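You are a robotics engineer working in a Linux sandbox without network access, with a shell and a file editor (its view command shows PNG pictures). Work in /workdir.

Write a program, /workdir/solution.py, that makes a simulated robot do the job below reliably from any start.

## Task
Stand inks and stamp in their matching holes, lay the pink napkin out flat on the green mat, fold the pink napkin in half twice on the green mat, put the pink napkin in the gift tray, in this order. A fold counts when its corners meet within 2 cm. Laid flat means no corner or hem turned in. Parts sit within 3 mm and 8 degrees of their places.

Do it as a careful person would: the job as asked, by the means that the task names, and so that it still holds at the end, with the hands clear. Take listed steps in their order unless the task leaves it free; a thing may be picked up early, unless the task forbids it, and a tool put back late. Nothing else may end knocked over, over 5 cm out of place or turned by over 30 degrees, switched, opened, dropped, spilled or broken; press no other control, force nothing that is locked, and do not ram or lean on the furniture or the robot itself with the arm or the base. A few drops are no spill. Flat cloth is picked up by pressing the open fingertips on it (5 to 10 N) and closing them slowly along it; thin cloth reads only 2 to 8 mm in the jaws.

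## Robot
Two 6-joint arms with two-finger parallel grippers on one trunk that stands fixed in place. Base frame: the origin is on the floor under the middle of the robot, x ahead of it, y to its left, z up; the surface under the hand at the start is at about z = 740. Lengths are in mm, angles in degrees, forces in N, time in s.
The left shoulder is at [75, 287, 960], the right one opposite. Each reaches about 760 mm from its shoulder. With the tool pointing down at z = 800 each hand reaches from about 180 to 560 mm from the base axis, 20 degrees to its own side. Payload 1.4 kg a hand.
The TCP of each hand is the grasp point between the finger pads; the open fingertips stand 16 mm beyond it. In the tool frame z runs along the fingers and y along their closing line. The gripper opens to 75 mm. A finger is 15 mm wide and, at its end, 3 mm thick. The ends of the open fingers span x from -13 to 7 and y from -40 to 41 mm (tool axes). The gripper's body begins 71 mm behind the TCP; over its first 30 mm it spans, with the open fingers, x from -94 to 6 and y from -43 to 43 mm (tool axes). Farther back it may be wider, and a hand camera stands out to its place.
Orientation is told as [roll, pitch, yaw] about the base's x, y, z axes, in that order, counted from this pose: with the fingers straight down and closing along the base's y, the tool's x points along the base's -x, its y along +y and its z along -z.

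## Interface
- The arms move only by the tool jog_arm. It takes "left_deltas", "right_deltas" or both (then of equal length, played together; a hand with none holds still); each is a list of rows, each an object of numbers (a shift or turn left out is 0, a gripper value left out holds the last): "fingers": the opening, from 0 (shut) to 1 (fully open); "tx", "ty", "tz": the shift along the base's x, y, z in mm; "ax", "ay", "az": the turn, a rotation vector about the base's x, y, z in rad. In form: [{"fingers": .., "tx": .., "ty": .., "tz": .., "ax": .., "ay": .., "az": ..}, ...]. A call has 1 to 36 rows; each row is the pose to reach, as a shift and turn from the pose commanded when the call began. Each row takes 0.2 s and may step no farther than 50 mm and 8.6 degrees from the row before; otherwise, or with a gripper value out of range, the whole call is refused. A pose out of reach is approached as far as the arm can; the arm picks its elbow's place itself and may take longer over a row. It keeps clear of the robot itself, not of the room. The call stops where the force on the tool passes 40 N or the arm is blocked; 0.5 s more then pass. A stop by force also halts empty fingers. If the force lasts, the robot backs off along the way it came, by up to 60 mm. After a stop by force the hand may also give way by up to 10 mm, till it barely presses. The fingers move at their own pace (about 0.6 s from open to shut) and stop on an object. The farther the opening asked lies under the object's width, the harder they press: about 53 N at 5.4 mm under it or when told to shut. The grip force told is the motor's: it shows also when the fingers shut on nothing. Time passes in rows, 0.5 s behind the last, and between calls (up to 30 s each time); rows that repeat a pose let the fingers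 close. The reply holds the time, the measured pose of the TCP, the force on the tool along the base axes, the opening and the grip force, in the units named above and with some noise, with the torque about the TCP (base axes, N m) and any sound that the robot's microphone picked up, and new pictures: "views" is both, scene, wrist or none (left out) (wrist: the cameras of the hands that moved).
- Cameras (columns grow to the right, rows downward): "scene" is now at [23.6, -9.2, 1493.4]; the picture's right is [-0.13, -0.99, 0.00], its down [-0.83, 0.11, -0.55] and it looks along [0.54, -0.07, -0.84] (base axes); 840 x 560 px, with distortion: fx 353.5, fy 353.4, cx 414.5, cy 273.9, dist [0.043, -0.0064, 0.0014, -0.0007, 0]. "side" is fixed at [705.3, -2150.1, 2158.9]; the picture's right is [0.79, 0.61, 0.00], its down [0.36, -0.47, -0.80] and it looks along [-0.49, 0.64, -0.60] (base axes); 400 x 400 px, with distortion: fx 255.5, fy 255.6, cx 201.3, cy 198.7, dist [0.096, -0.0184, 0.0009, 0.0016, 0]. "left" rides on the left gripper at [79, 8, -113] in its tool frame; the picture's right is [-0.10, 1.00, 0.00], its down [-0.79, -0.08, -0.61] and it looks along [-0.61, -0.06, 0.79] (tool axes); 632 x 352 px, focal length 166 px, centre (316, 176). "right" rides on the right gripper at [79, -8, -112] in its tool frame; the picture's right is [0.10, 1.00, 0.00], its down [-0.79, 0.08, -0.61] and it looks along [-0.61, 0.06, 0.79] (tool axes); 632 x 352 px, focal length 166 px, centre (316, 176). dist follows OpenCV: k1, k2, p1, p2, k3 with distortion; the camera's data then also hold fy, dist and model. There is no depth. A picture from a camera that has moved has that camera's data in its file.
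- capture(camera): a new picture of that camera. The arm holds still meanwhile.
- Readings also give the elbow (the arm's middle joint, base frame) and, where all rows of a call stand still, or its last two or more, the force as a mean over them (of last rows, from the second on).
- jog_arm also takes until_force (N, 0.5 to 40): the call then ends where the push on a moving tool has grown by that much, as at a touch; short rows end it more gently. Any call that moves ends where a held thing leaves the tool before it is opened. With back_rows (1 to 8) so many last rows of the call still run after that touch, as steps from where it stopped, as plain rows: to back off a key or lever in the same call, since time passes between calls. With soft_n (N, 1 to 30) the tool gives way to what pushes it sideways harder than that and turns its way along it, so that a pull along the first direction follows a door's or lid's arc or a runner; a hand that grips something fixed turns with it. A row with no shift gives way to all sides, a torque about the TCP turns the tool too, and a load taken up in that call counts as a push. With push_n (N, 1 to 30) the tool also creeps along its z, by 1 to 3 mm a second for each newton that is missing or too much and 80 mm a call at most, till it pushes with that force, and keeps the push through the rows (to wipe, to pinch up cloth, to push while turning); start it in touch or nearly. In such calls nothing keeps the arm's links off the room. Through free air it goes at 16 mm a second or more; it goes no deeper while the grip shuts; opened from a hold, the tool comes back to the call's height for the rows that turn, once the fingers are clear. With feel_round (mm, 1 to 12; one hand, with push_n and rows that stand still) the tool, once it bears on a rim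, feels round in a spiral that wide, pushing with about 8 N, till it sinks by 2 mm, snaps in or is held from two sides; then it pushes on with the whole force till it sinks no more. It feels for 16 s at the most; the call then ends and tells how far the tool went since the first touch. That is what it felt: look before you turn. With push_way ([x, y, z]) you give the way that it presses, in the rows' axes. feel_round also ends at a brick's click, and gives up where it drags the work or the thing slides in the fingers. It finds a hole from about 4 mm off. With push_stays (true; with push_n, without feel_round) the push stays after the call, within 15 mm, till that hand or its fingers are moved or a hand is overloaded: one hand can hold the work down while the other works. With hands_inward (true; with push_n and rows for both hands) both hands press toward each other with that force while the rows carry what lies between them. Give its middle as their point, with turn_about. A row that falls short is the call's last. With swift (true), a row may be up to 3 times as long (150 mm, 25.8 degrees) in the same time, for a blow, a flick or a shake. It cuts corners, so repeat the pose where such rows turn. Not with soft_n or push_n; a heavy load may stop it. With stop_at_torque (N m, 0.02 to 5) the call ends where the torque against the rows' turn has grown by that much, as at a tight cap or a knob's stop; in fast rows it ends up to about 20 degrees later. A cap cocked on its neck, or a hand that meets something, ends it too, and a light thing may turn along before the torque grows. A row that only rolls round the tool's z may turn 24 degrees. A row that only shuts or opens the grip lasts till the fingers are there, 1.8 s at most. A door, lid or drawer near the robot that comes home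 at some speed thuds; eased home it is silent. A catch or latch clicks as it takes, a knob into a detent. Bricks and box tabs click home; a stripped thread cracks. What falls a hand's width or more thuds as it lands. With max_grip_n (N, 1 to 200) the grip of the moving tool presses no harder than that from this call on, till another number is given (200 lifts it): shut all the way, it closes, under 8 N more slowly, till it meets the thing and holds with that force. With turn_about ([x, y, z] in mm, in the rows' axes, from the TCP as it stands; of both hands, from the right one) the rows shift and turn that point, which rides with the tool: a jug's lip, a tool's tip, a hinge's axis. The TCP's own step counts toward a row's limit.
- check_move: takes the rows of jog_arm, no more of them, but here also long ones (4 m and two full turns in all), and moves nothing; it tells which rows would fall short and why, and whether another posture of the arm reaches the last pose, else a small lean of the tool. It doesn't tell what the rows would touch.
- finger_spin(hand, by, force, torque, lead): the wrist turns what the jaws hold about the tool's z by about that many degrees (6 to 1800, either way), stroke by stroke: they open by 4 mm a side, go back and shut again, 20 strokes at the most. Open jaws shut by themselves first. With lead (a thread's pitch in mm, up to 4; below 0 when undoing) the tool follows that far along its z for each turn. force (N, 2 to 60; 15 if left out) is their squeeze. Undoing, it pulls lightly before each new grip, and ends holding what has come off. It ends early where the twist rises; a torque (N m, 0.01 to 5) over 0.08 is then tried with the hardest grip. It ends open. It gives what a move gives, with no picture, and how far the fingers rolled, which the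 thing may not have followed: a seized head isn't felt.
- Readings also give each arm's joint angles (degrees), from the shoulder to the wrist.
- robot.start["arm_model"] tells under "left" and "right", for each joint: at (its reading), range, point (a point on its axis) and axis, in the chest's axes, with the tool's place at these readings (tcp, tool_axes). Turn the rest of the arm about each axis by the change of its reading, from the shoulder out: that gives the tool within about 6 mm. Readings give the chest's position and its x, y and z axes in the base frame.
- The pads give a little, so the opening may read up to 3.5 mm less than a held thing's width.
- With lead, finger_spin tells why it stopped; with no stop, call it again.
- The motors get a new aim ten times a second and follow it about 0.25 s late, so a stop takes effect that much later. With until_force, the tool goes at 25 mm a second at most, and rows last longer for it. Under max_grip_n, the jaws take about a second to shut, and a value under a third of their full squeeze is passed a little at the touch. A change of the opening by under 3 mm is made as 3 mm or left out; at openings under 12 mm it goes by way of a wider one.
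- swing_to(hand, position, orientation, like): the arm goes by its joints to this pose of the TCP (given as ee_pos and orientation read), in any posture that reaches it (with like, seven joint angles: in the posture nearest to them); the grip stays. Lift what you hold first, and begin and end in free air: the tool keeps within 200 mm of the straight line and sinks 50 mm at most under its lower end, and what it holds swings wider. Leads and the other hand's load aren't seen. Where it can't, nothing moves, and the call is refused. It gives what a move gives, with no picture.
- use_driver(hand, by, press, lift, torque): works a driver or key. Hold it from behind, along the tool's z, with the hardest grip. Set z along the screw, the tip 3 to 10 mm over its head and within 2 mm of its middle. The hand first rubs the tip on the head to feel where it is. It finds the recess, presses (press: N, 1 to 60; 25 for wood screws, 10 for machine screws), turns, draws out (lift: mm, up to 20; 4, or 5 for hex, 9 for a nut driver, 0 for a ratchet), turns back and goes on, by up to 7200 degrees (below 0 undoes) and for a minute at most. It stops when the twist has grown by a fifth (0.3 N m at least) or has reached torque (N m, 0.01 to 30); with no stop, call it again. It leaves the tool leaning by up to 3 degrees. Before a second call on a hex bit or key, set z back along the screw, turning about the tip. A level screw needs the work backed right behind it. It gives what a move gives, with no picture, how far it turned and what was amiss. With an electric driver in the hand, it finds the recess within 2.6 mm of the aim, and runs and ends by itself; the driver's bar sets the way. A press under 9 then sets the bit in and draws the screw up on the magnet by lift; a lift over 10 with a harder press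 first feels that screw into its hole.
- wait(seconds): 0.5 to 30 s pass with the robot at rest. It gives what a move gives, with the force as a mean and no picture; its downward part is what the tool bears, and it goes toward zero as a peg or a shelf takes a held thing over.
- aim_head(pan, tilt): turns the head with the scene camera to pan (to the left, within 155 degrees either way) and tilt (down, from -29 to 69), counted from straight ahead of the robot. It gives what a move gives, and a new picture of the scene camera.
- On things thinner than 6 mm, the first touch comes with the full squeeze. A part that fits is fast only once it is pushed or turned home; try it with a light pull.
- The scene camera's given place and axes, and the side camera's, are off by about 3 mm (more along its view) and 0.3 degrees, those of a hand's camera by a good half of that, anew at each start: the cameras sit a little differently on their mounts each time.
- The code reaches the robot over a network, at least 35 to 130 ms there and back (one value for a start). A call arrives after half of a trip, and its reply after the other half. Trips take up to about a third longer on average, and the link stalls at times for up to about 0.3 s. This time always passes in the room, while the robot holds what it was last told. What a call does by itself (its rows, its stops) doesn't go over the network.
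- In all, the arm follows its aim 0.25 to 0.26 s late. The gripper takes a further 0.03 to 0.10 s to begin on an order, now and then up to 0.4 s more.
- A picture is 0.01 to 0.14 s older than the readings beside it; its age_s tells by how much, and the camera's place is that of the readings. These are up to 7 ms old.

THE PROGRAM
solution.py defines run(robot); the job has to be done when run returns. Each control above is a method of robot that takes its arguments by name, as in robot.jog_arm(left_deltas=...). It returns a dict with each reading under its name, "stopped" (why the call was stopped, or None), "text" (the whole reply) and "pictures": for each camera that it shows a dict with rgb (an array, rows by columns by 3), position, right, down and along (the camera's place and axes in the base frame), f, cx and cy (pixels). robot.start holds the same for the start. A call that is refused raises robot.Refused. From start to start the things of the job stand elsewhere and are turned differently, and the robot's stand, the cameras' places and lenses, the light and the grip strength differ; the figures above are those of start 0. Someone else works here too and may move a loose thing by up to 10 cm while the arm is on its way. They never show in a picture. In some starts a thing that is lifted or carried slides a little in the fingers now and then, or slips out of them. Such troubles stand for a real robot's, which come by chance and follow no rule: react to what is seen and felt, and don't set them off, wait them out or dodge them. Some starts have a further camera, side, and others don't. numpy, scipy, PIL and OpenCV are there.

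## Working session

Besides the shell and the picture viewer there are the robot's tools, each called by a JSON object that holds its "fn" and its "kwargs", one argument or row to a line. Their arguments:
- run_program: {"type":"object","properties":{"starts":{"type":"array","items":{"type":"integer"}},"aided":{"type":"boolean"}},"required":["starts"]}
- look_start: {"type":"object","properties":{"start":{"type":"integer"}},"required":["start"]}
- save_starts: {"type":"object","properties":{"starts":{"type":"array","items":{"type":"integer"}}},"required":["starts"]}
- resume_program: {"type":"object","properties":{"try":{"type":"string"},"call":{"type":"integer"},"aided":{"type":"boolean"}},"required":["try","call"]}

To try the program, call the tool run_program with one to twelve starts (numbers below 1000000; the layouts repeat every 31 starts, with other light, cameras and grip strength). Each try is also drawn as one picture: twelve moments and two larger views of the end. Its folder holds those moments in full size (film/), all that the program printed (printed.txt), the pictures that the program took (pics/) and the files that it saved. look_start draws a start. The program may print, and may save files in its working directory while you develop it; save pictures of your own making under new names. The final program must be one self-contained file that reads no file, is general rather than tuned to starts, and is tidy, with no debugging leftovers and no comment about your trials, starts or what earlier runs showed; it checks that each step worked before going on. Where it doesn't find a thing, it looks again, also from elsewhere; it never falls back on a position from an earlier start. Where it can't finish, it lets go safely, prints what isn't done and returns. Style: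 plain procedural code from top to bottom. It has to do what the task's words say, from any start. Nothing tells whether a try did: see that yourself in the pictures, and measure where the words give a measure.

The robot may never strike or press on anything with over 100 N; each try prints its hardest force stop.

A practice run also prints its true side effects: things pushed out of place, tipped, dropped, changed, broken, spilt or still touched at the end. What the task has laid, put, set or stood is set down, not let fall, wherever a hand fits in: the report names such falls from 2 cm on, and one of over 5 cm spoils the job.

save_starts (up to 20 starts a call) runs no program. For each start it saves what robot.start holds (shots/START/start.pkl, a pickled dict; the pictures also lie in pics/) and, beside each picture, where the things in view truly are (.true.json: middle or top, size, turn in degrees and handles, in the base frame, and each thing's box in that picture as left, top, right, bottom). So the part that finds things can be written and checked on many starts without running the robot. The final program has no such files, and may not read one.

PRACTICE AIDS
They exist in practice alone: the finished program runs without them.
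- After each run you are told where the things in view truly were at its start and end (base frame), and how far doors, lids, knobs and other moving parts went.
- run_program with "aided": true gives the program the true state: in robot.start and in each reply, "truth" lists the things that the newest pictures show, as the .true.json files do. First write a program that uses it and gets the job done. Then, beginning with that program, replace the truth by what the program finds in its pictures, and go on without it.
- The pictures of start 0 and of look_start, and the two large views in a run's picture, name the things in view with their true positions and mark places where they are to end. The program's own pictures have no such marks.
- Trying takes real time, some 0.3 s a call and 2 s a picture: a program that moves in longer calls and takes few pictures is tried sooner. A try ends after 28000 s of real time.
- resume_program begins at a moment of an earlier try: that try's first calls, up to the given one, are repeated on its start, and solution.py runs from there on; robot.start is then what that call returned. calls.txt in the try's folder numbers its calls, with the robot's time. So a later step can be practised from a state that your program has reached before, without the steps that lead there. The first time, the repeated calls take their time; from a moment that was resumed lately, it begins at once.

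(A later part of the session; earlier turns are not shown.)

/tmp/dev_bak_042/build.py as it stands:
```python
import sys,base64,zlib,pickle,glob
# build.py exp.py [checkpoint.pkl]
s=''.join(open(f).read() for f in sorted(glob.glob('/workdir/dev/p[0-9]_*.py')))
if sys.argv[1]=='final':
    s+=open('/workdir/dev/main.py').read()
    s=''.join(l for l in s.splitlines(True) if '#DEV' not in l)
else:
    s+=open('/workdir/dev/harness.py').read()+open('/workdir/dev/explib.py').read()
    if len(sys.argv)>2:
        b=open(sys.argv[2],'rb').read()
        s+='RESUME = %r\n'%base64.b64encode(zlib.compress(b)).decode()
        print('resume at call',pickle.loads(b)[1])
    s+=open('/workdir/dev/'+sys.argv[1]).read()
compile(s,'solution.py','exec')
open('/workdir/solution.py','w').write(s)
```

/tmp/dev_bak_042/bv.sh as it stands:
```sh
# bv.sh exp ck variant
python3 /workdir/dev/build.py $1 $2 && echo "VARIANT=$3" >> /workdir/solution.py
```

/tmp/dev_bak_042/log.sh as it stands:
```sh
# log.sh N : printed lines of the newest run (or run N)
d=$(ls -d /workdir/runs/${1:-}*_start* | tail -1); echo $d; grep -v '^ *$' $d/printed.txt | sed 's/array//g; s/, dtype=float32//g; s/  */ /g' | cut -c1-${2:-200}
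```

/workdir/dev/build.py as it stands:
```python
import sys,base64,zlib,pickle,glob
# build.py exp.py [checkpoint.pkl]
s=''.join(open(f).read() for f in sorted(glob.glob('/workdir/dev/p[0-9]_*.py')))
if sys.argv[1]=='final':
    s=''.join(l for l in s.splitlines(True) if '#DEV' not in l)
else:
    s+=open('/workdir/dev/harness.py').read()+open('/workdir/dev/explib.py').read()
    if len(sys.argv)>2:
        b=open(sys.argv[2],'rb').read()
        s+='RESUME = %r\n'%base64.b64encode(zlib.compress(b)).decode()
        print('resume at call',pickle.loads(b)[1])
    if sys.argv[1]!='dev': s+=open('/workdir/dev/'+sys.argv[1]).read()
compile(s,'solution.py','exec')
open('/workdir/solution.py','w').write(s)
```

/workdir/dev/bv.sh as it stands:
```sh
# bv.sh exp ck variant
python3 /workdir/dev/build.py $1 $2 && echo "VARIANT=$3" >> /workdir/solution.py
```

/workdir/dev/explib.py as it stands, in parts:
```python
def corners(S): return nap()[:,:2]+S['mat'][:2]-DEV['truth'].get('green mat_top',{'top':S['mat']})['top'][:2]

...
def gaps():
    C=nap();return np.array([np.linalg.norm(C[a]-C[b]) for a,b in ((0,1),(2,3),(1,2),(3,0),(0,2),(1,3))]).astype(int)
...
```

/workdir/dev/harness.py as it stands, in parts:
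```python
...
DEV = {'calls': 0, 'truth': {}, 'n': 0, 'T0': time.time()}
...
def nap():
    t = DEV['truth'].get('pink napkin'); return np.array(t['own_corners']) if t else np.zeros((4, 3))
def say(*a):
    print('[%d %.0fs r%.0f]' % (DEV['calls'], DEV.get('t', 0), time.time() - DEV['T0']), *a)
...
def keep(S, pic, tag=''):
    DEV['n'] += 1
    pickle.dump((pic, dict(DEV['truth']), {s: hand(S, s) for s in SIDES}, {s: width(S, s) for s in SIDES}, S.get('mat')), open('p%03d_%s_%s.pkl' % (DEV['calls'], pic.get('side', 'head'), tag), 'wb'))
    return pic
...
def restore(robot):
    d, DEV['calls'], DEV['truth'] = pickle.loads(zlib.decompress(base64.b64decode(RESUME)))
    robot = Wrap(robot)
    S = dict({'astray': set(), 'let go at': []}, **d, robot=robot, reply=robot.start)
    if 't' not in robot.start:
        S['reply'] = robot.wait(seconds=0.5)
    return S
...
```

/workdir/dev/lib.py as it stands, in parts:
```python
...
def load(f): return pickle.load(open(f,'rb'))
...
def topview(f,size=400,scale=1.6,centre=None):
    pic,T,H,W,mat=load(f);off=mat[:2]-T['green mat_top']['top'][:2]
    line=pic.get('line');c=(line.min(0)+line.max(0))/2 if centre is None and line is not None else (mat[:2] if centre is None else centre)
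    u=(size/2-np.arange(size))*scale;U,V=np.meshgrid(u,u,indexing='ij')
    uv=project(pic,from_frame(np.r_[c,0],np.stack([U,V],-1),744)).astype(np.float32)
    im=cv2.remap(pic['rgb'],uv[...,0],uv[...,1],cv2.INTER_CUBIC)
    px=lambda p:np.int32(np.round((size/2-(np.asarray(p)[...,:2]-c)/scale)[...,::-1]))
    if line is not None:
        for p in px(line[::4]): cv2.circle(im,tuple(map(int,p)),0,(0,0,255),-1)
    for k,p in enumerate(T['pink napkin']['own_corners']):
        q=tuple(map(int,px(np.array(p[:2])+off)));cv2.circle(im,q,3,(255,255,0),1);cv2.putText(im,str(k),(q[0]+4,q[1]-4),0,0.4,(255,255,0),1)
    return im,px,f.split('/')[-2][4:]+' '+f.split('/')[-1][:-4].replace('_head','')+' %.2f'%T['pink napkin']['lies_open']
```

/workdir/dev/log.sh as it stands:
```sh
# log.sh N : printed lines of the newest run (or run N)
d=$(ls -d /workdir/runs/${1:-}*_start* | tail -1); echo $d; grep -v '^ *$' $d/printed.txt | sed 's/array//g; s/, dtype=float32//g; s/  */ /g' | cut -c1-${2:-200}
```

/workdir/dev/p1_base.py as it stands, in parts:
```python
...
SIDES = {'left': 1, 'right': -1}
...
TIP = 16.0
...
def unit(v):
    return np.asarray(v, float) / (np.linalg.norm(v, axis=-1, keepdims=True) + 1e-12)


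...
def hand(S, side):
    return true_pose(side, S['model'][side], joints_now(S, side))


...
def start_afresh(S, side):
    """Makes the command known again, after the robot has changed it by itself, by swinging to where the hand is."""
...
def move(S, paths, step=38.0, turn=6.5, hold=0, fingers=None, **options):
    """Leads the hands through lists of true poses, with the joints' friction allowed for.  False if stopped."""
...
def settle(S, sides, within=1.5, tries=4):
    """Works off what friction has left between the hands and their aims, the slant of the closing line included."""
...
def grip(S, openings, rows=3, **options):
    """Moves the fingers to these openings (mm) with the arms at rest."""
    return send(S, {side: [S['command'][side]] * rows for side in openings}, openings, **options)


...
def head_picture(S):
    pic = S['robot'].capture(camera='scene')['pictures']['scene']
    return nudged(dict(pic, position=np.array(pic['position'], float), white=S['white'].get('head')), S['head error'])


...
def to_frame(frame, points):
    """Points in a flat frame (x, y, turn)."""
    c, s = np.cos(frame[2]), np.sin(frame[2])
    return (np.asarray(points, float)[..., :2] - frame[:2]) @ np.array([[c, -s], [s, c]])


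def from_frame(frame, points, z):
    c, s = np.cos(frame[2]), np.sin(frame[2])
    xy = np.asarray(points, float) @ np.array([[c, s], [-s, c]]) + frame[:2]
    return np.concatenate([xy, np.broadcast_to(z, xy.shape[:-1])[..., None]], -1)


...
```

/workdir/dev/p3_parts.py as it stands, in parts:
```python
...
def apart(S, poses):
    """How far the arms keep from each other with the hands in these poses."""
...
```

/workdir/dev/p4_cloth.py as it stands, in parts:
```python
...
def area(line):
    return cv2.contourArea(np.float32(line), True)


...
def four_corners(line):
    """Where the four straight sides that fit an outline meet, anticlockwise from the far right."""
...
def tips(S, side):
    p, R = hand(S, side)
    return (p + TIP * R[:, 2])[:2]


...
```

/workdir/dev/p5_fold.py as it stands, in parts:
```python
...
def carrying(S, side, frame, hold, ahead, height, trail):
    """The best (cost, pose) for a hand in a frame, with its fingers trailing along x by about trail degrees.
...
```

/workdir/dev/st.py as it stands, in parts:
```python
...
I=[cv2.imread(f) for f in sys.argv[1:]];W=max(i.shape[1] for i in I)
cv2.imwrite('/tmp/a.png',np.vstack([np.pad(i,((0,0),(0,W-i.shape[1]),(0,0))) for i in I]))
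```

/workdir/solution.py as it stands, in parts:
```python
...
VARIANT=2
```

```bash
cd /workdir; cat > dev/t41.py <<'E'
exec(open('/workdir/dev/lib.py').read())
S=pickle.load(open('/workdir/runs/082_start3/ck_fold1_475.pkl','rb'))[0]
print(S['mat'],S['tray'])
for fr in ([380,-30,-20],[380,-30,-10],[380,-30,0],[380,0,10]):
  frame=np.r_[fr[:2],np.radians(fr[2])]
  for holds in ({'left':(60,-90,40),'right':(-60,90,4)},{'left':(60,-90,28),'right':(-60,90,20)}):
    out=[]
    for a,h,t in [(-60,14,48),(-30,14,48),(0,14,48),(215,150,20),(215,170,30),(240,170,30),(270,170,40),(300,170,48)]:
        r={s:carrying(S,s,frame,holds[s],a,h,t) for s in SIDES}
        out.append((a,[round(r[s][0]) for s in SIDES],round(apart(S,{s:r[s][1] for s in SIDES}))))
    print(fr,holds['left'][2],out)
E
python3 dev/t41.py
```

```text
[477.4 -50.1   0. ] [460.2 336.7   4.7]
[380, -30, -20] 40 [(-60, [3, 2], 17), (-30, [2, 1], 16), (0, [2, 0], 18), (215, [2, 0], 23), (215, [0, 0], 21), (240, [1, 0], 23), (270, [1, 0], 21), (300, [307, 0], 22)]
[380, -30, -20] 28 [(-60, [0, 3], 26), (-30, [0, 0], 13), (0, [0, 0], 13), (215, [2, 0], 17), (215, [0, 0], 15), (240, [1, 0], 18), (270, [1, 0], 16), (300, [307, 0], 15)]
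[380, -30, -10] 40 [(-60, [2, 2], 19), (-30, [2, 0], 21), (0, [2, 0], 21), (215, [0, 0], 19), (215, [0, 0], 19), (240, [0, 0], 19), (270, [0, 0], 19), (300, [0, 0], 20)]
[380, -30, -10] 28 [(-60, [0, 0], 13), (-30, [0, 0], 13), (0, [0, 0], 13), (215, [1, 0], 14), (215, [0, 0], 13), (240, [0, 0], 15), (270, [0, 0], 14), (300, [0, 0], 15)]
[380, -30, 0] 40 [(-60, [2, 0], 20), (-30, [2, 0], 20), (0, [2, 0], 20), (215, [0, 0], 18), (215, [0, 0], 18), (240, [0, 0], 18), (270, [0, 0], 19), (300, [0, 0], 19)]
[380, -30, 0] 28 [(-60, [0, 1], 12), (-30, [0, 0], 12), (0, [0, 0], 13), (215, [0, 0], 13), (215, [0, 0], 13), (240, [0, 0], 13), (270, [0, 0], 14), (300, [0, 0], 14)]
[380, 0, 10] 40 [(-60, [3, 0], 19), (-30, [2, 0], 19), (0, [2, 0], 19), (215, [0, 2], 19), (215, [0, 0], 18), (240, [0, 1], 19), (270, [0, 0], 18), (300, [0, 0], 19)]
[380, 0, 10] 28 [(-60, [0, 1], 12), (-30, [0, 0], 12), (0, [0, 0], 12), (215, [0, 1], 13), (215, [0, 0], 12), (240, [0, 0], 12), (270, [0, 0], 13), (300, [0, 0], 14)]
```

```bash
cd /workdir; cat > dev/exp59.py <<'E'
def run(robot):
    S=restore(robot);DEV['calls']=502
    try:
        for side in SIDES: start_afresh(S,side)
        start=np.r_[459.9,8.6,np.radians(46.6)];holds={'left':(60,-90,40),'right':(-60,90,4)}
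        frame=np.r_[380,-30.1,np.radians(VARIANT['turn'])];descent=VARIANT['d']
        def log(t,f): say(t,to_frame(f,corners(S)).T.round().astype(int).tolist(),(nap()[:,2]-742).astype(int),gaps(),[(to_frame(f,tips(S,s)).round().tolist(),round((hand(S,s)[0]+TIP*hand(S,s)[1][:,2])[2]-742)) for s in SIDES])
        def sweep(stages,**o): return move(S,{side:[carrying(S,side,w,hold,*st)[1] for w,st in stages] for side,hold in holds.items()},**o)
        log('pinched',start)
        ahead,height,trail=descent[0];top=np.r_[from_frame(frame,[ahead,0],0)[:2],frame[2]];up=VARIANT.get('up',8)
        way=[(start+(top-start)*s,(0,height+up*min(1,3*(1-s)),trail*s)) for s in np.linspace(0,1,5)]
        sweep([(start,(0,height/2,0)),way[0]],step=24);log('up',start);sweep(way[1:],step=26,turn=5,hold=3)
        settle(S,SIDES,4,1);log('hanging',frame);keep(S,head_picture(S),'hang')
        stages=[(frame,np.add(a,np.subtract(b,a)*s)) for a,b in zip(descent,descent[1:]) for s in VARIANT.get('sub',(0.5,1))]
        if VARIANT.get('split'):
            for st in stages: sweep([st],step=VARIANT['step']);log('  %s'%st[1],frame)
        else: sweep(stages,step=VARIANT['step'],hold=2)
        log('laid',frame)
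        grip(S,dict.fromkeys(SIDES,22));sweep([(frame,(-39,16,descent[-1][2]))],step=10);log('free',frame)
    except Exception: print(traceback.format_exc())
E
sh dev/bv.sh exp59.py runs/082_start3/ck_fold1_475.pkl "dict(turn=-5,d=((290,156,40),(150,120,44),(45,26,48),(0,14,48)),step=26,up=20,split=1,sub=(.25,.5,.75,1))"
```

```text
resume at call 475
```

{"fn": "resume_program", "kwargs": {
  "try": "082_start3",
  "call": 502,
  "aided": true
}}

```text
start 3: the program ran to its end; ended at 807 s after 20 calls; force stops 3, the hardest at 45 N; side effects: none; picture: runs/089_start3/film.png
truly, at the start (base frame, mm): gift tray middle [474.0, 189.0, 755.0], turned -77.0 degrees; blue ink bottle middle [432.0, -309.0, 769.0], turned -1.0 degrees; red ink bottle middle [343.0, -348.0, 769.0], turned -65.0 degrees; yellow ink bottle middle [521.0, -435.0, 769.0], turned 25.0 degrees; green ink bottle middle [272.0, -208.0, 769.0], turned -44.0 degrees; snowflake stamp middle [342.0, -461.0, 767.0], turned -3.0 degrees; pink napkin middle [615.0, -313.0, 757.0], its own corners [[602.0, -212.0, 744.0], [616.0, -328.0, 746.0], [668.0, -441.0, 741.0], [701.0, -274.0, 741.0]], 25% lying open; green mat top [475.0, -50.0, 742.0], turned -90.0 degrees; gift tray top [504.0, 196.0, 746.0], turned -77.0 degrees; green album page middle [396.0, -565.0, 755.0], turned -87.0 degrees; purple album page middle [482.0, -565.0, 755.0], turned -88.0 degrees
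truly, at the end (base frame, mm): gift tray middle [459.0, 336.0, 753.0], turned -89.0 degrees; blue ink bottle middle [353.0, 415.0, 773.0], turned 152.0 degrees; red ink bottle middle [353.0, 376.0, 773.0], turned -38.0 degrees; yellow ink bottle middle [353.0, 338.0, 773.0], turned -51.0 degrees; green ink bottle middle [354.0, 297.0, 773.0], turned -55.0 degrees; snowflake stamp middle [355.0, 257.0, 771.0], turned 82.0 degrees; pink napkin middle [555.0, 4.0, 746.0], its own corners [[525.0, 81.0, 743.0], [656.0, -138.0, 761.0], [372.0, -74.0, 743.0], [496.0, 201.0, 741.0]], 69% lying open; green mat top [475.0, -50.0, 742.0], turned -90.0 degrees; gift tray top [490.0, 337.0, 744.0], turned -89.0 degrees
2] up [[99, 30, -119, 166], [1, -245, 5, 104]] [ 1 19  1 -1] [255 301 291 123 217 375] [([84.0, 42.0], 112), ([-14.0, -81.0], 46)]
[507 793s r767] hanging [[137, 287, -2, 98], [123, -83, -44, 240]] [ 1 19  1 -1] [255 301 291 123 217 375] [([289.0, 58.0], 153), ([292.0, -63.0], 154)]
[509 794s r769]   [255. 147.  41.] [[137, 287, -2, 98], [123, -83, -44, 240]] [ 1 19  1 -1] [255 301 291 123 217 375] [([259.0, 70.0], 138), ([259.0, -61.0], 145)]
[510 795s r770]   [220. 138.  42.] [[137, 287, -2, 98], [123, -83, -44, 240]] [ 1 19  1 -1] [255 301 291 123 217 375] [([218.0, 68.0], 126), ([220.0, -61.0], 146)]
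[511 796s r770]   [185. 129.  43.] [[137, 287, -2, 98], [123, -83, -44, 240]] [ 1 19  1 -1] [255 301 291 123 217 375] [([183.0, 70.0], 116), ([186.0, -60.0], 134)]
[512 797s r771]   [150 120  44] [[137, 287, -2, 98], [123, -83, -44, 240]] [ 1 19  1 -1] [255 301 291 123 217 375] [([148.0, 66.0], 108), ([152.0, -58.0], 126)]
[513 798s r771]   [123.8  96.5  45. ] [[137, 287, -2, 98], [123, -83, -44, 240]] [ 1 19  1 -1] [255 301 291 123 217 375] [([121.0, 69.0], 85), ([122.0, -64.0], 95)]
[514 799s r772]   [97.5 73.  46. ] [[137, 287, -2, 98], [123, -83, -44, 240]] [ 1 19  1 -1] [255 301 291 123 217 375] [([96.0, 68.0], 68), ([96.0, -64.0], 73)]
[515 800s r773]   [71.2 49.5 47. ] [[137, 287, -2, 98], [123, -83, -44, 240]] [ 1 19  1 -1] [255 301 291 123 217 375] [([66.0, 72.0], 35), ([71.0, -63.0], 54)]
[516 801s r774]   [45 26 48] [[137, 287, -2, 98], [123, -83, -44, 240]] [ 1 19  1 -1] [255 301 291 123 217 375] [([42.0, 70.0], 12), ([44.0, -66.0], 29)]
[517 802s r774]   [33.8 23.  48. ] [[137, 287, -2, 98], [123, -83, -44, 240]] [ 1 19  1 -1] [255 301 291 123 217 375] [([31.0, 70.0], 11), ([40.0, -57.0], 31)]
[518 803s r775]   [22.5 20.  48. ] [[137, 287, -2, 98], [123, -83, -44, 240]] [ 1 19  1 -1] [255 301 291 123 217 375] [([20.0, 66.0], 13), ([31.0, -54.0], 30)]
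[519 804s r775]   [11.2 17.  48. ] [[137, 287, -2, 98], [123, -83, -44, 240]] [ 1 19  1 -1] [255 301 291 123 217 375] [([20.0, 64.0], 23), ([15.0, -62.0], 23)]
[520 805s r776]   [ 0 14 48] [[137, 287, -2, 98], [123, -83, -44, 240]] [ 1 19  1 -1] [255 301 291 123 217 375] [([4.0, 68.0], 12), ([5.0, -61.0], 21)]
[520 805s r776] laid [[137, 287, -2, 98], [123, -83, -44, 240]] [ 1 19  1 -1] [255 301 291 123 217 375] [([4.0, 68.0], 12), ([5.0, -61.0], 21)]
[522 807s r778] free [[137, 287, -2, 98], [123, -83, -44, 240]] [ 1 19  1 -1] [255 301 291 123 217 375] [([-34.0, 69.0], 11), ([-34.0, -61.0], 27)]
```

```bash
cd /workdir; sh dev/log.sh
```

```text
/workdir/runs/089_start3
[504 782s r760] pinched [[99, 30, -119, 166], [1, -245, 5, 104]] [ 1 19 1 -1] [255 301 291 123 217 375] [([166.0, 23.0], 150), ([-5.0, -114.0], 167)]
stopped: stopped in row 15 (right hand): the force on the tool passed its limit at 40 N (the readings are from after the stop); the commanded pose is now the measured one
[505 786s r762] up [[99, 30, -119, 166], [1, -245, 5, 104]] [ 1 19 1 -1] [255 301 291 123 217 375] [([84.0, 42.0], 112), ([-14.0, -81.0], 46)]
[507 793s r767] hanging [[137, 287, -2, 98], [123, -83, -44, 240]] [ 1 19 1 -1] [255 301 291 123 217 375] [([289.0, 58.0], 153), ([292.0, -63.0], 154)]
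[509 794s r769] [255. 147. 41.] [[137, 287, -2, 98], [123, -83, -44, 240]] [ 1 19 1 -1] [255 301 291 123 217 375] [([259.0, 70.0], 138), ([259.0, -61.0], 145)]
[510 795s r770] [220. 138. 42.] [[137, 287, -2, 98], [123, -83, -44, 240]] [ 1 19 1 -1] [255 301 291 123 217 375] [([218.0, 68.0], 126), ([220.0, -61.0], 146)]
[511 796s r770] [185. 129. 43.] [[137, 287, -2, 98], [123, -83, -44, 240]] [ 1 19 1 -1] [255 301 291 123 217 375] [([183.0, 70.0], 116), ([186.0, -60.0], 134)]
[512 797s r771] [150 120 44] [[137, 287, -2, 98], [123, -83, -44, 240]] [ 1 19 1 -1] [255 301 291 123 217 375] [([148.0, 66.0], 108), ([152.0, -58.0], 126)]
[513 798s r771] [123.8 96.5 45. ] [[137, 287, -2, 98], [123, -83, -44, 240]] [ 1 19 1 -1] [255 301 291 123 217 375] [([121.0, 69.0], 85), ([122.0, -64.0], 95)]
[514 799s r772] [97.5 73. 46. ] [[137, 287, -2, 98], [123, -83, -44, 240]] [ 1 19 1 -1] [255 301 291 123 217 375] [([96.0, 68.0], 68), ([96.0, -64.0], 73)]
[515 800s r773] [71.2 49.5 47. ] [[137, 287, -2, 98], [123, -83, -44, 240]] [ 1 19 1 -1] [255 301 291 123 217 375] [([66.0, 72.0], 35), ([71.0, -63.0], 54)]
[516 801s r774] [45 26 48] [[137, 287, -2, 98], [123, -83, -44, 240]] [ 1 19 1 -1] [255 301 291 123 217 375] [([42.0, 70.0], 12), ([44.0, -66.0], 29)]
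[517 802s r774] [33.8 23. 48. ] [[137, 287, -2, 98], [123, -83, -44, 240]] [ 1 19 1 -1] [255 301 291 123 217 375] [([31.0, 70.0], 11), ([40.0, -57.0], 31)]
[518 803s r775] [22.5 20. 48. ] [[137, 287, -2, 98], [123, -83, -44, 240]] [ 1 19 1 -1] [255 301 291 123 217 375] [([20.0, 66.0], 13), ([31.0, -54.0], 30)]
[519 804s r775] [11.2 17. 48. ] [[137, 287, -2, 98], [123, -83, -44, 240]] [ 1 19 1 -1] [255 301 291 123 217 375] [([20.0, 64.0], 23), ([15.0, -62.0], 23)]
[520 805s r776] [ 0 14 48] [[137, 287, -2, 98], [123, -83, -44, 240]] [ 1 19 1 -1] [255 301 291 123 217 375] [([4.0, 68.0], 12), ([5.0, -61.0], 21)]
[520 805s r776] laid [[137, 287, -2, 98], [123, -83, -44, 240]] [ 1 19 1 -1] [255 301 291 123 217 375] [([4.0, 68.0], 12), ([5.0, -61.0], 21)]
[522 807s r778] free [[137, 287, -2, 98], [123, -83, -44, 240]] [ 1 19 1 -1] [255 301 291 123 217 375] [([-34.0, 69.0], 11), ([-34.0, -61.0], 27)]
```

```bash
cd /workdir; cat > dev/t42.py <<'E'
exec(open('/workdir/dev/lib.py').read())
R=[]
for f in sorted(glob.glob('/workdir/runs/%s_start*/p*_head_*.pkl'%sys.argv[1])):
    if not any(k in f for k in ('pull','spread','hang')): continue
    pic,T,H,W,mat=load(f);line=pic.get('line')
    if line is None or area(line)<0.965*312**2: continue
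    C=np.array(T['pink napkin']['own_corners']);C[:,:2]+=mat[:2]-T['green mat_top']['top'][:2]
    K=four_corners(line)
    for j,k in enumerate(K):
        i=np.linalg.norm(C[:,:2]-k,axis=1).argmin();u=unit(K.mean(0)-k)
        idx=np.linalg.norm(line-k,axis=1).argmin()
        l=np.roll(line,-idx,0);a=cv2.fitLine(np.float32(l[14:45]),cv2.DIST_L2,0,.01,.01).reshape(2,2);b=cv2.fitLine(np.float32(l[-45:-14]),cv2.DIST_L2,0,.01,.01).reshape(2,2)
        t=a[1]+a[0]*np.linalg.solve(np.c_[a[0],-b[0]],b[1]-a[1])[0]
        R.append((j<2,i%2,((line-k)@u).min(),((line-t)@u).min(),(C[i,:2]-k)@u,C[i,2]-742))
R=np.array(R)
im=np.full((900,1300,3),255,np.uint8)
for col,(c) in enumerate((2,3)):
  for row in (0,1):
    for r in R[R[:,0]==row]:
        x=int(col*650+100+r[c]*30);y=int(row*450+380-r[4]*11)
        cv2.putText(im,str(int(r[5])),(x,y),0,0.38,(0,0,255) if r[5]>6 else (0,120,0) if r[1] else (0,0,0),1)
    for v in range(0,16,2): cv2.putText(im,str(v),(col*650+100+v*30,row*450+440),0,0.5,(255,0,0),1)
    for v in range(0,31,5): cv2.putText(im,str(v),(col*650+5,row*450+380-v*11),0,0.5,(255,0,0),1)
cv2.imwrite('/tmp/a.png',im)
E
python3 dev/t42.py 082; grep -h "up run" runs/082_start*/printed.txt | sed 's/^\[[^]]*\]//' | awk '{print $3,$5,$10,$11,$12,$13,$14,$15,$16,$17,$18,$19,$20,$21}' | python3 -c "
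import sys,ast
for l in sys.stdin:
    p=l.split(' ',2);C=ast.literal_eval(p[2].strip());print(p[0],p[1],sorted(c[2]-742 for c in C),end=' | ')
" | cut -c1-3500
```

```text
490 0 [93, 213, 219, 378] | 490 0 [10, 123, 140, 375] | 333 18 [79, 158, 225, 314] | 388 8 [24, 60, 272, 279] | 388 0 [21, 70, 279, 282] | 388 0 [47, 64, 272, 280] | 420 0 [56, 86, 174, 271] | 490 0 [52, 136, 268, 369] | 490 0 [21, 150, 167, 441] | 333 10 [68, 70, 312, 314] | 388 9 [39, 80, 252, 272] | 333 0 [56, 57, 290, 311] | 333 0 [59, 65, 296, 302] | 333 0 [58, 59, 287, 299] | 490 0 [15, 112, 169, 391] | 338 51 [87, 177, 248, 309] | 388 7 [7, 69, 273, 285] | 338 6 [36, 42, 291, 292] | 490 0 [97, 109, 401, 406] | 490 0 [95, 99, 287, 358] | 338 39 [106, 164, 242, 246] | 388 2 [21, 104, 288, 292] | 338 9 [34, 47, 283, 294] | 338 7 [14, 65, 298, 305] | 338 7 [30, 38, 287, 305] | 490 0 [96, 100, 400, 404] | 490 0 [6, 98, 158, 350] | 363 11 [103, 152, 219, 271] | 388 11 [5, 90, 282, 292] | 388 10 [62, 95, 276, 290] | 363 7 [19, 49, 264, 309] | 388 23 [56, 98, 264, 288] | 363 7 [40, 47, 292, 301] | 363 9 [50, 90, 283, 318] | 388 9 [9, 81, 275, 290] | 490 0 [150, 192, 205, 235] | 490 0 [12, 128, 137, 413] | 363 24 [79, 164, 226, 313] | 388 -7 [61, 91, 280, 286] | 363 0 [49, 82, 299, 306] | 490 0 [26, 143, 159, 381] | 343 26 [92, 183, 197, 272] | 388 11 [31, 70, 266, 268] | 388 0 [42, 61, 275, 288] | 490 0 [2, 129, 157, 395] | 343 18 [43, 149, 239, 299] | 388 0 [-1, 76, 291, 310] | 343 7 [21, 62, 286, 287] | 490 0 [136, 142, 391, 391] | 490 0 [111, 115, 275, 328] | 343 32 [105, 211, 231, 290] | 388 27 [48, 55, 279, 311] | 490 0 [21, 123, 167, 395] | 363 14 [54, 111, 284, 307] | 388 0 [65, 122, 276, 304] | 420 0 [61, 124, 157, 250] | 490 0 [94, 178, 203, 310] | 490 0 [135, 136, 295, 324] | 490 0 [41, 133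, 192, 346] | 363 40 [116, 145, 266, 283] | 490 0 [21, 145, 166, 403] | 363 7 [46, 57, 292, 311] | 388 17 [66, 67, 271, 285] | 388 34 [69, 76, 277, 312] | 363 3 [32, 47, 265, 292] | 388 11 [73, 87, 275, 286] | 388 7 [19, 88, 285, 290] | 490 0 [85, 119, 229, 390] | 490 0 [107, 168, 347, 390] | 490 0 [63, 179, 228, 424] | 363 17 [122, 239, 245, 317] | 388 8 [61, 71, 266, 286] | 420 0 [108, 115, 296, 330] | 490 0 [106, 112, 402, 404] | 490 0 [202, 202, 370, 380] | 490 0 [12, 131, 139, 404] | 363 40 [113, 200, 268, 303] | 388 15 [5, 77, 282, 286] | 490 0 [97, 217, 230, 383] | 490 0 [6, 128, 142, 418] | 328 10 [17, 79, 287, 319] | 490 0 [77, 139, 186, 397] | 490 0 [38, 152, 212, 368] | 328 -9 [75, 80, 291, 305] | 388 0 [16, 37, 232, 280] | 388 0 [22, 60, 268, 281] | 490 0 [101, 119, 386, 396] | 490 0 [59, 128, 235, 381] | 328 17 [171, 204, 252, 269] | 388 32 [45, 58, 270, 314] | 388 9 [2, 78, 278, 297] | 388 7 [82, 84, 284, 291] | 388 7 [48, 81, 277, 288] | 490 0 [63, 115, 220, 362] | 490 0 [16, 138, 145, 417] | 298 -5 [44, 45, 291, 311] | 490 0 [54, 159, 180, 430] | 490 0 [42, 103, 226, 356] | 298 18 [189, 243, 307, 313] | 490 0 [5, 111, 156, 414] | 298 17 [50, 55, 312, 326] | 388 7 [52, 72, 272, 277] | 490 0 [125, 133, 386, 404] | 490 0 [101, 129, 341, 378] | 298 6 [252, 253, 266, 268] | 490 0 [168, 228, 252, 343] | 490 0 [35, 144, 155, 374] | 298 33 [84, 187, 210, 310] | 388 6 [69, 84, 263, 267] | 490 0 [101, 202, 215, 406] | 490 0 [2, 112, 159, 417] | 363 19 [31, 146, 290, 304] | 388 7 [37, 57, 284, 284] | 490 0 [13, 139, 149, 401] | 363 18 [72, 166, 220, 300] | 388 13 [30, 114, 257, 278] | 363 0 [45, 50, 296, 300] | 363 7 [34, 50, 286, 294] | 388 10 [139, 167, 178, 218] | 363 8 [40, 41, 297, 298] | 490 0 [23, 145, 153, 407] | 343 33 [83, 231, 281, 309] | 388 7 [49, 73, 281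, 282] | 490 0 [5, 104, 161, 379] | 343 64 [125, 143, 282, 288] | 388 7
```

View /tmp/a.png

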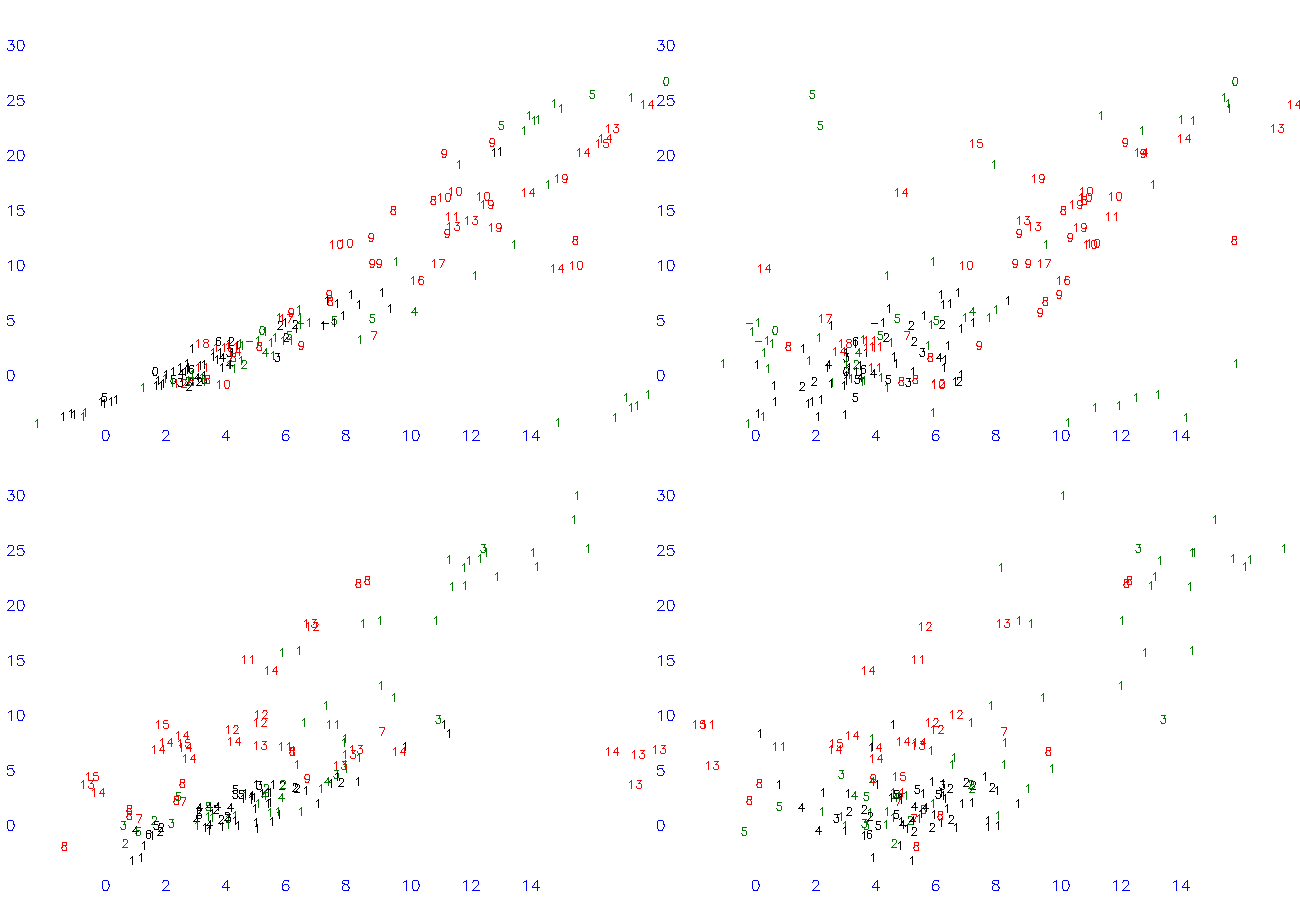

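```bash
cd /workdir; grep -h "up run" runs/082_start*/printed.txt | grep -v "run 4[0-9][0-9]" | sed 's/^\[[^]]*\]//' | awk '{print $3,$5,$10,$11,$12,$13,$14,$15,$16,$17,$18,$19,$20,$21}' | python3 -c "
import sys,ast
import numpy as np
for l in list(sys.stdin)[:60]:
    p=l.split(' ',2);C=np.array(ast.literal_eval(p[2].strip()));o=np.argsort(C[:,2])
    if C[o[2],2]-742<270 or C[o[1],2]-742>110: continue
    m=C[o[2:]].mean(0);print(p[0],'held x',m[0],'y',C[o[2:],1]-m[1],'low',[(int(k),(C[k]-m).astype(int).tolist()) for k in o[:2]])
"; cat dev/t38.py; ls runs/082_start3/film runs/082_start3/p*hang*
```

```text
388 held x 743.5 y [ 123. -123.] low [(3, [-9, -108, -251]), (2, [51, 101, -215])]
388 held x 738.0 y [-128.5  128.5] low [(2, [9, -89, -259]), (1, [-19, 126, -210])]
388 held x 753.5 y [ 130.5 -130.5] low [(2, [-15, -137, -229]), (1, [-34, 134, -212])]
333 held x 348.0 y [-131.5  131.5] low [(2, [-50, 151, -245]), (1, [-20, -139, -243])]
333 held x 334.0 y [-128.  128.] low [(1, [19, -126, -244]), (2, [15, 147, -243])]
333 held x 335.5 y [-126.  126.] low [(1, [14, -126, -240]), (2, [-28, 146, -234])]
333 held x 331.0 y [-129.5  129.5] low [(2, [-14, 139, -235]), (1, [9, -133, -234])]
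388 held x 643.0 y [ 122. -122.] low [(3, [41, -97, -272]), (2, [-7, 189, -210])]
338 held x 261.5 y [-131.  131.] low [(0, [-54, -142, -255]), (1, [-15, 163, -249])]
388 held x 640.5 y [-94.  94.] low [(2, [8, 56, -269]), (3, [72, -117, -186])]
338 held x 261.5 y [ 121.5 -121.5] low [(3, [-13, -144, -254]), (0, [-5, 139, -241])]
338 held x 272.5 y [-131.5  131.5] low [(3, [-17, -106, -287]), (0, [-18, 188, -236])]
338 held x 266.5 y [ 121.5 -121.5] low [(3, [-24, -142, -266]), (0, [-1, 153, -258])]
388 held x 681.5 y [ 110. -110.] low [(1, [15, 57, -282]), (2, [29, -124, -197])]
388 held x 679.0 y [-109.  109.] low [(1, [-6, 91, -221]), (2, [60, -93, -188])]
363 held x 290.0 y [ 116. -116.] low [(3, [-20, -145, -256]), (0, [-29, 146, -249])]
363 held x 260.0 y [-126.  126.] low [(2, [65, -130, -250]), (1, [41, 157, -210])]
388 held x 684.5 y [ 117. -117.] low [(3, [12, -95, -273]), (0, [39, 182, -201])]
388 held x 691.0 y [-85.  85.] low [(2, [46, -102, -222]), (1, [-28, 124, -192])]
363 held x 309.5 y [ 106. -106.] low [(1, [-58, 124, -253]), (0, [-54, -148, -220])]
388 held x 632.5 y [-137.5  137.5] low [(0, [57, 133, -239]), (1, [15, -153, -220])]
388 held x 639.0 y [ 114. -114.] low [(2, [7, 94, -301]), (3, [-31, -121, -224])]
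343 held x 256.5 y [-115.  115.] low [(1, [-28, 117, -265]), (0, [-42, -160, -224])]
388 held x 648.5 y [ 117. -117.] low [(0, [-6, -134, -247]), (1, [13, 148, -240])]
363 held x 271.5 y [ 78. -78.] low [(3, [48, -70, -255]), (0, [-31, 125, -244])]
388 held x 693.0 y [-101.  101.] low [(2, [-13, -73, -212]), (1, [32, 135, -211])]
388 held x 691.5 y [-133.5  133.5] low [(1, [36, 106, -225]), (2, [-9, -111, -218])]
388 held x 696.5 y [ 122.5 -122.5] low [(1, [-8, 111, -207]), (2, [0, -109, -193])]
388 held x 688.5 y [ 122. -122.] low [(1, [2, 74, -268]), (2, [0, -134, -199])]
388 held x 681.5 y [-129.  129.] low [(3, [27, 96, -279]), (2, [-15, -146, -207])]
328 held x 332.5 y [ 109.5 -109.5] low [(0, [-34, 105, -286]), (3, [-95, -36, -224])]
328 held x 322.0 y [ 64. -64.] low [(3, [-4, -153, -223]), (0, [21, 99, -218])]
388 held x 752.5 y [ 128.5 -128.5] low [(2, [25, -140, -247]), (3, [-26, 124, -234])]
388 held x 746.5 y [ 128.5 -128.5] low [(2, [33, -86, -285]), (3, [-15, 169, -209])]
388 held x 745.0 y [ 112. -112.] low [(3, [-8, 107, -205]), (2, [35, -146, -203])]
388 held x 743.5 y [ 126. -126.] low [(2, [12, -128, -234]), (3, [-12, 141, -201])]
298 held x 254.5 y [ 109.5 -109.5] low [(2, [-48, 134, -257]), (3, [-50, -109, -256])]
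exec(open('/workdir/dev/lib.py').read())
ims=[];names=[]
for f in sys.argv[2:]:
    pic,T,H,W,mat=load(f);off=np.r_[mat[:2]-T['green mat_top']['top'][:2],0]
    C=np.array(T['pink napkin']['own_corners'])+off;px=project(pic,C)
    tp={s:H[s][0]+TIP*H[s][1][:,2] for s in H}
    c=project(pic,(C.mean(0)+(tp['left']+tp['right'])/2)/2)
    x0,y0=int(c[0])-110,int(c[1])-90
    im=cv2.resize(pic['rgb'][max(y0,0):y0+180,max(x0,0):x0+220],None,fx=2,fy=2,interpolation=cv2.INTER_CUBIC)
    for j,p in enumerate(px):
        q=tuple(int(v) for v in (p-[x0,y0]+.5)*2);cv2.circle(im,q,2,(255,255,0),-1);cv2.putText(im,str(j),(q[0]+4,q[1]-4),0,0.4,(255,255,0),1)
    ims.append(im);names.append(f.split('/')[-2][4:]+' '+f.split('/')[-1][:4]+str((C[:,2]-742).astype(int)))
    print(names[-1],tp,np.linalg.norm(tp['left']-tp['right']).round(),heading(tp['left']-tp['right']).round(1)-90,[ [round(np.linalg.norm(c-tp[s])) for c in C if np.linalg.norm(c-tp[s])<200] for s in tp])
montage(sys.argv[1],ims,4,names)
runs/082_start3/p428_head_hang.pkl
runs/082_start3/p467_head_hang.pkl
runs/082_start3/p508_head_hang.pkl
runs/082_start3/p674_head_hang.pkl
runs/082_start3/p715_head_hang.pkl
runs/082_start3/p751_head_hang.pkl
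runs/082_start3/p785_head_hang.pkl
runs/082_start3/p810_head_hang.pkl
runs/082_start3/p853_head_hang.pkl
runs/082_start3/p891_head_hang.pkl

runs/082_start3/film:
00_0s.png
01_85s.png
02_291s.png
03_472s.png
04_691s.png
05_880s.png
06_1058s.png
07_1193s.png
08_1335s.png
09_1454s.png
10_1620s.png
11_1663s.png
```

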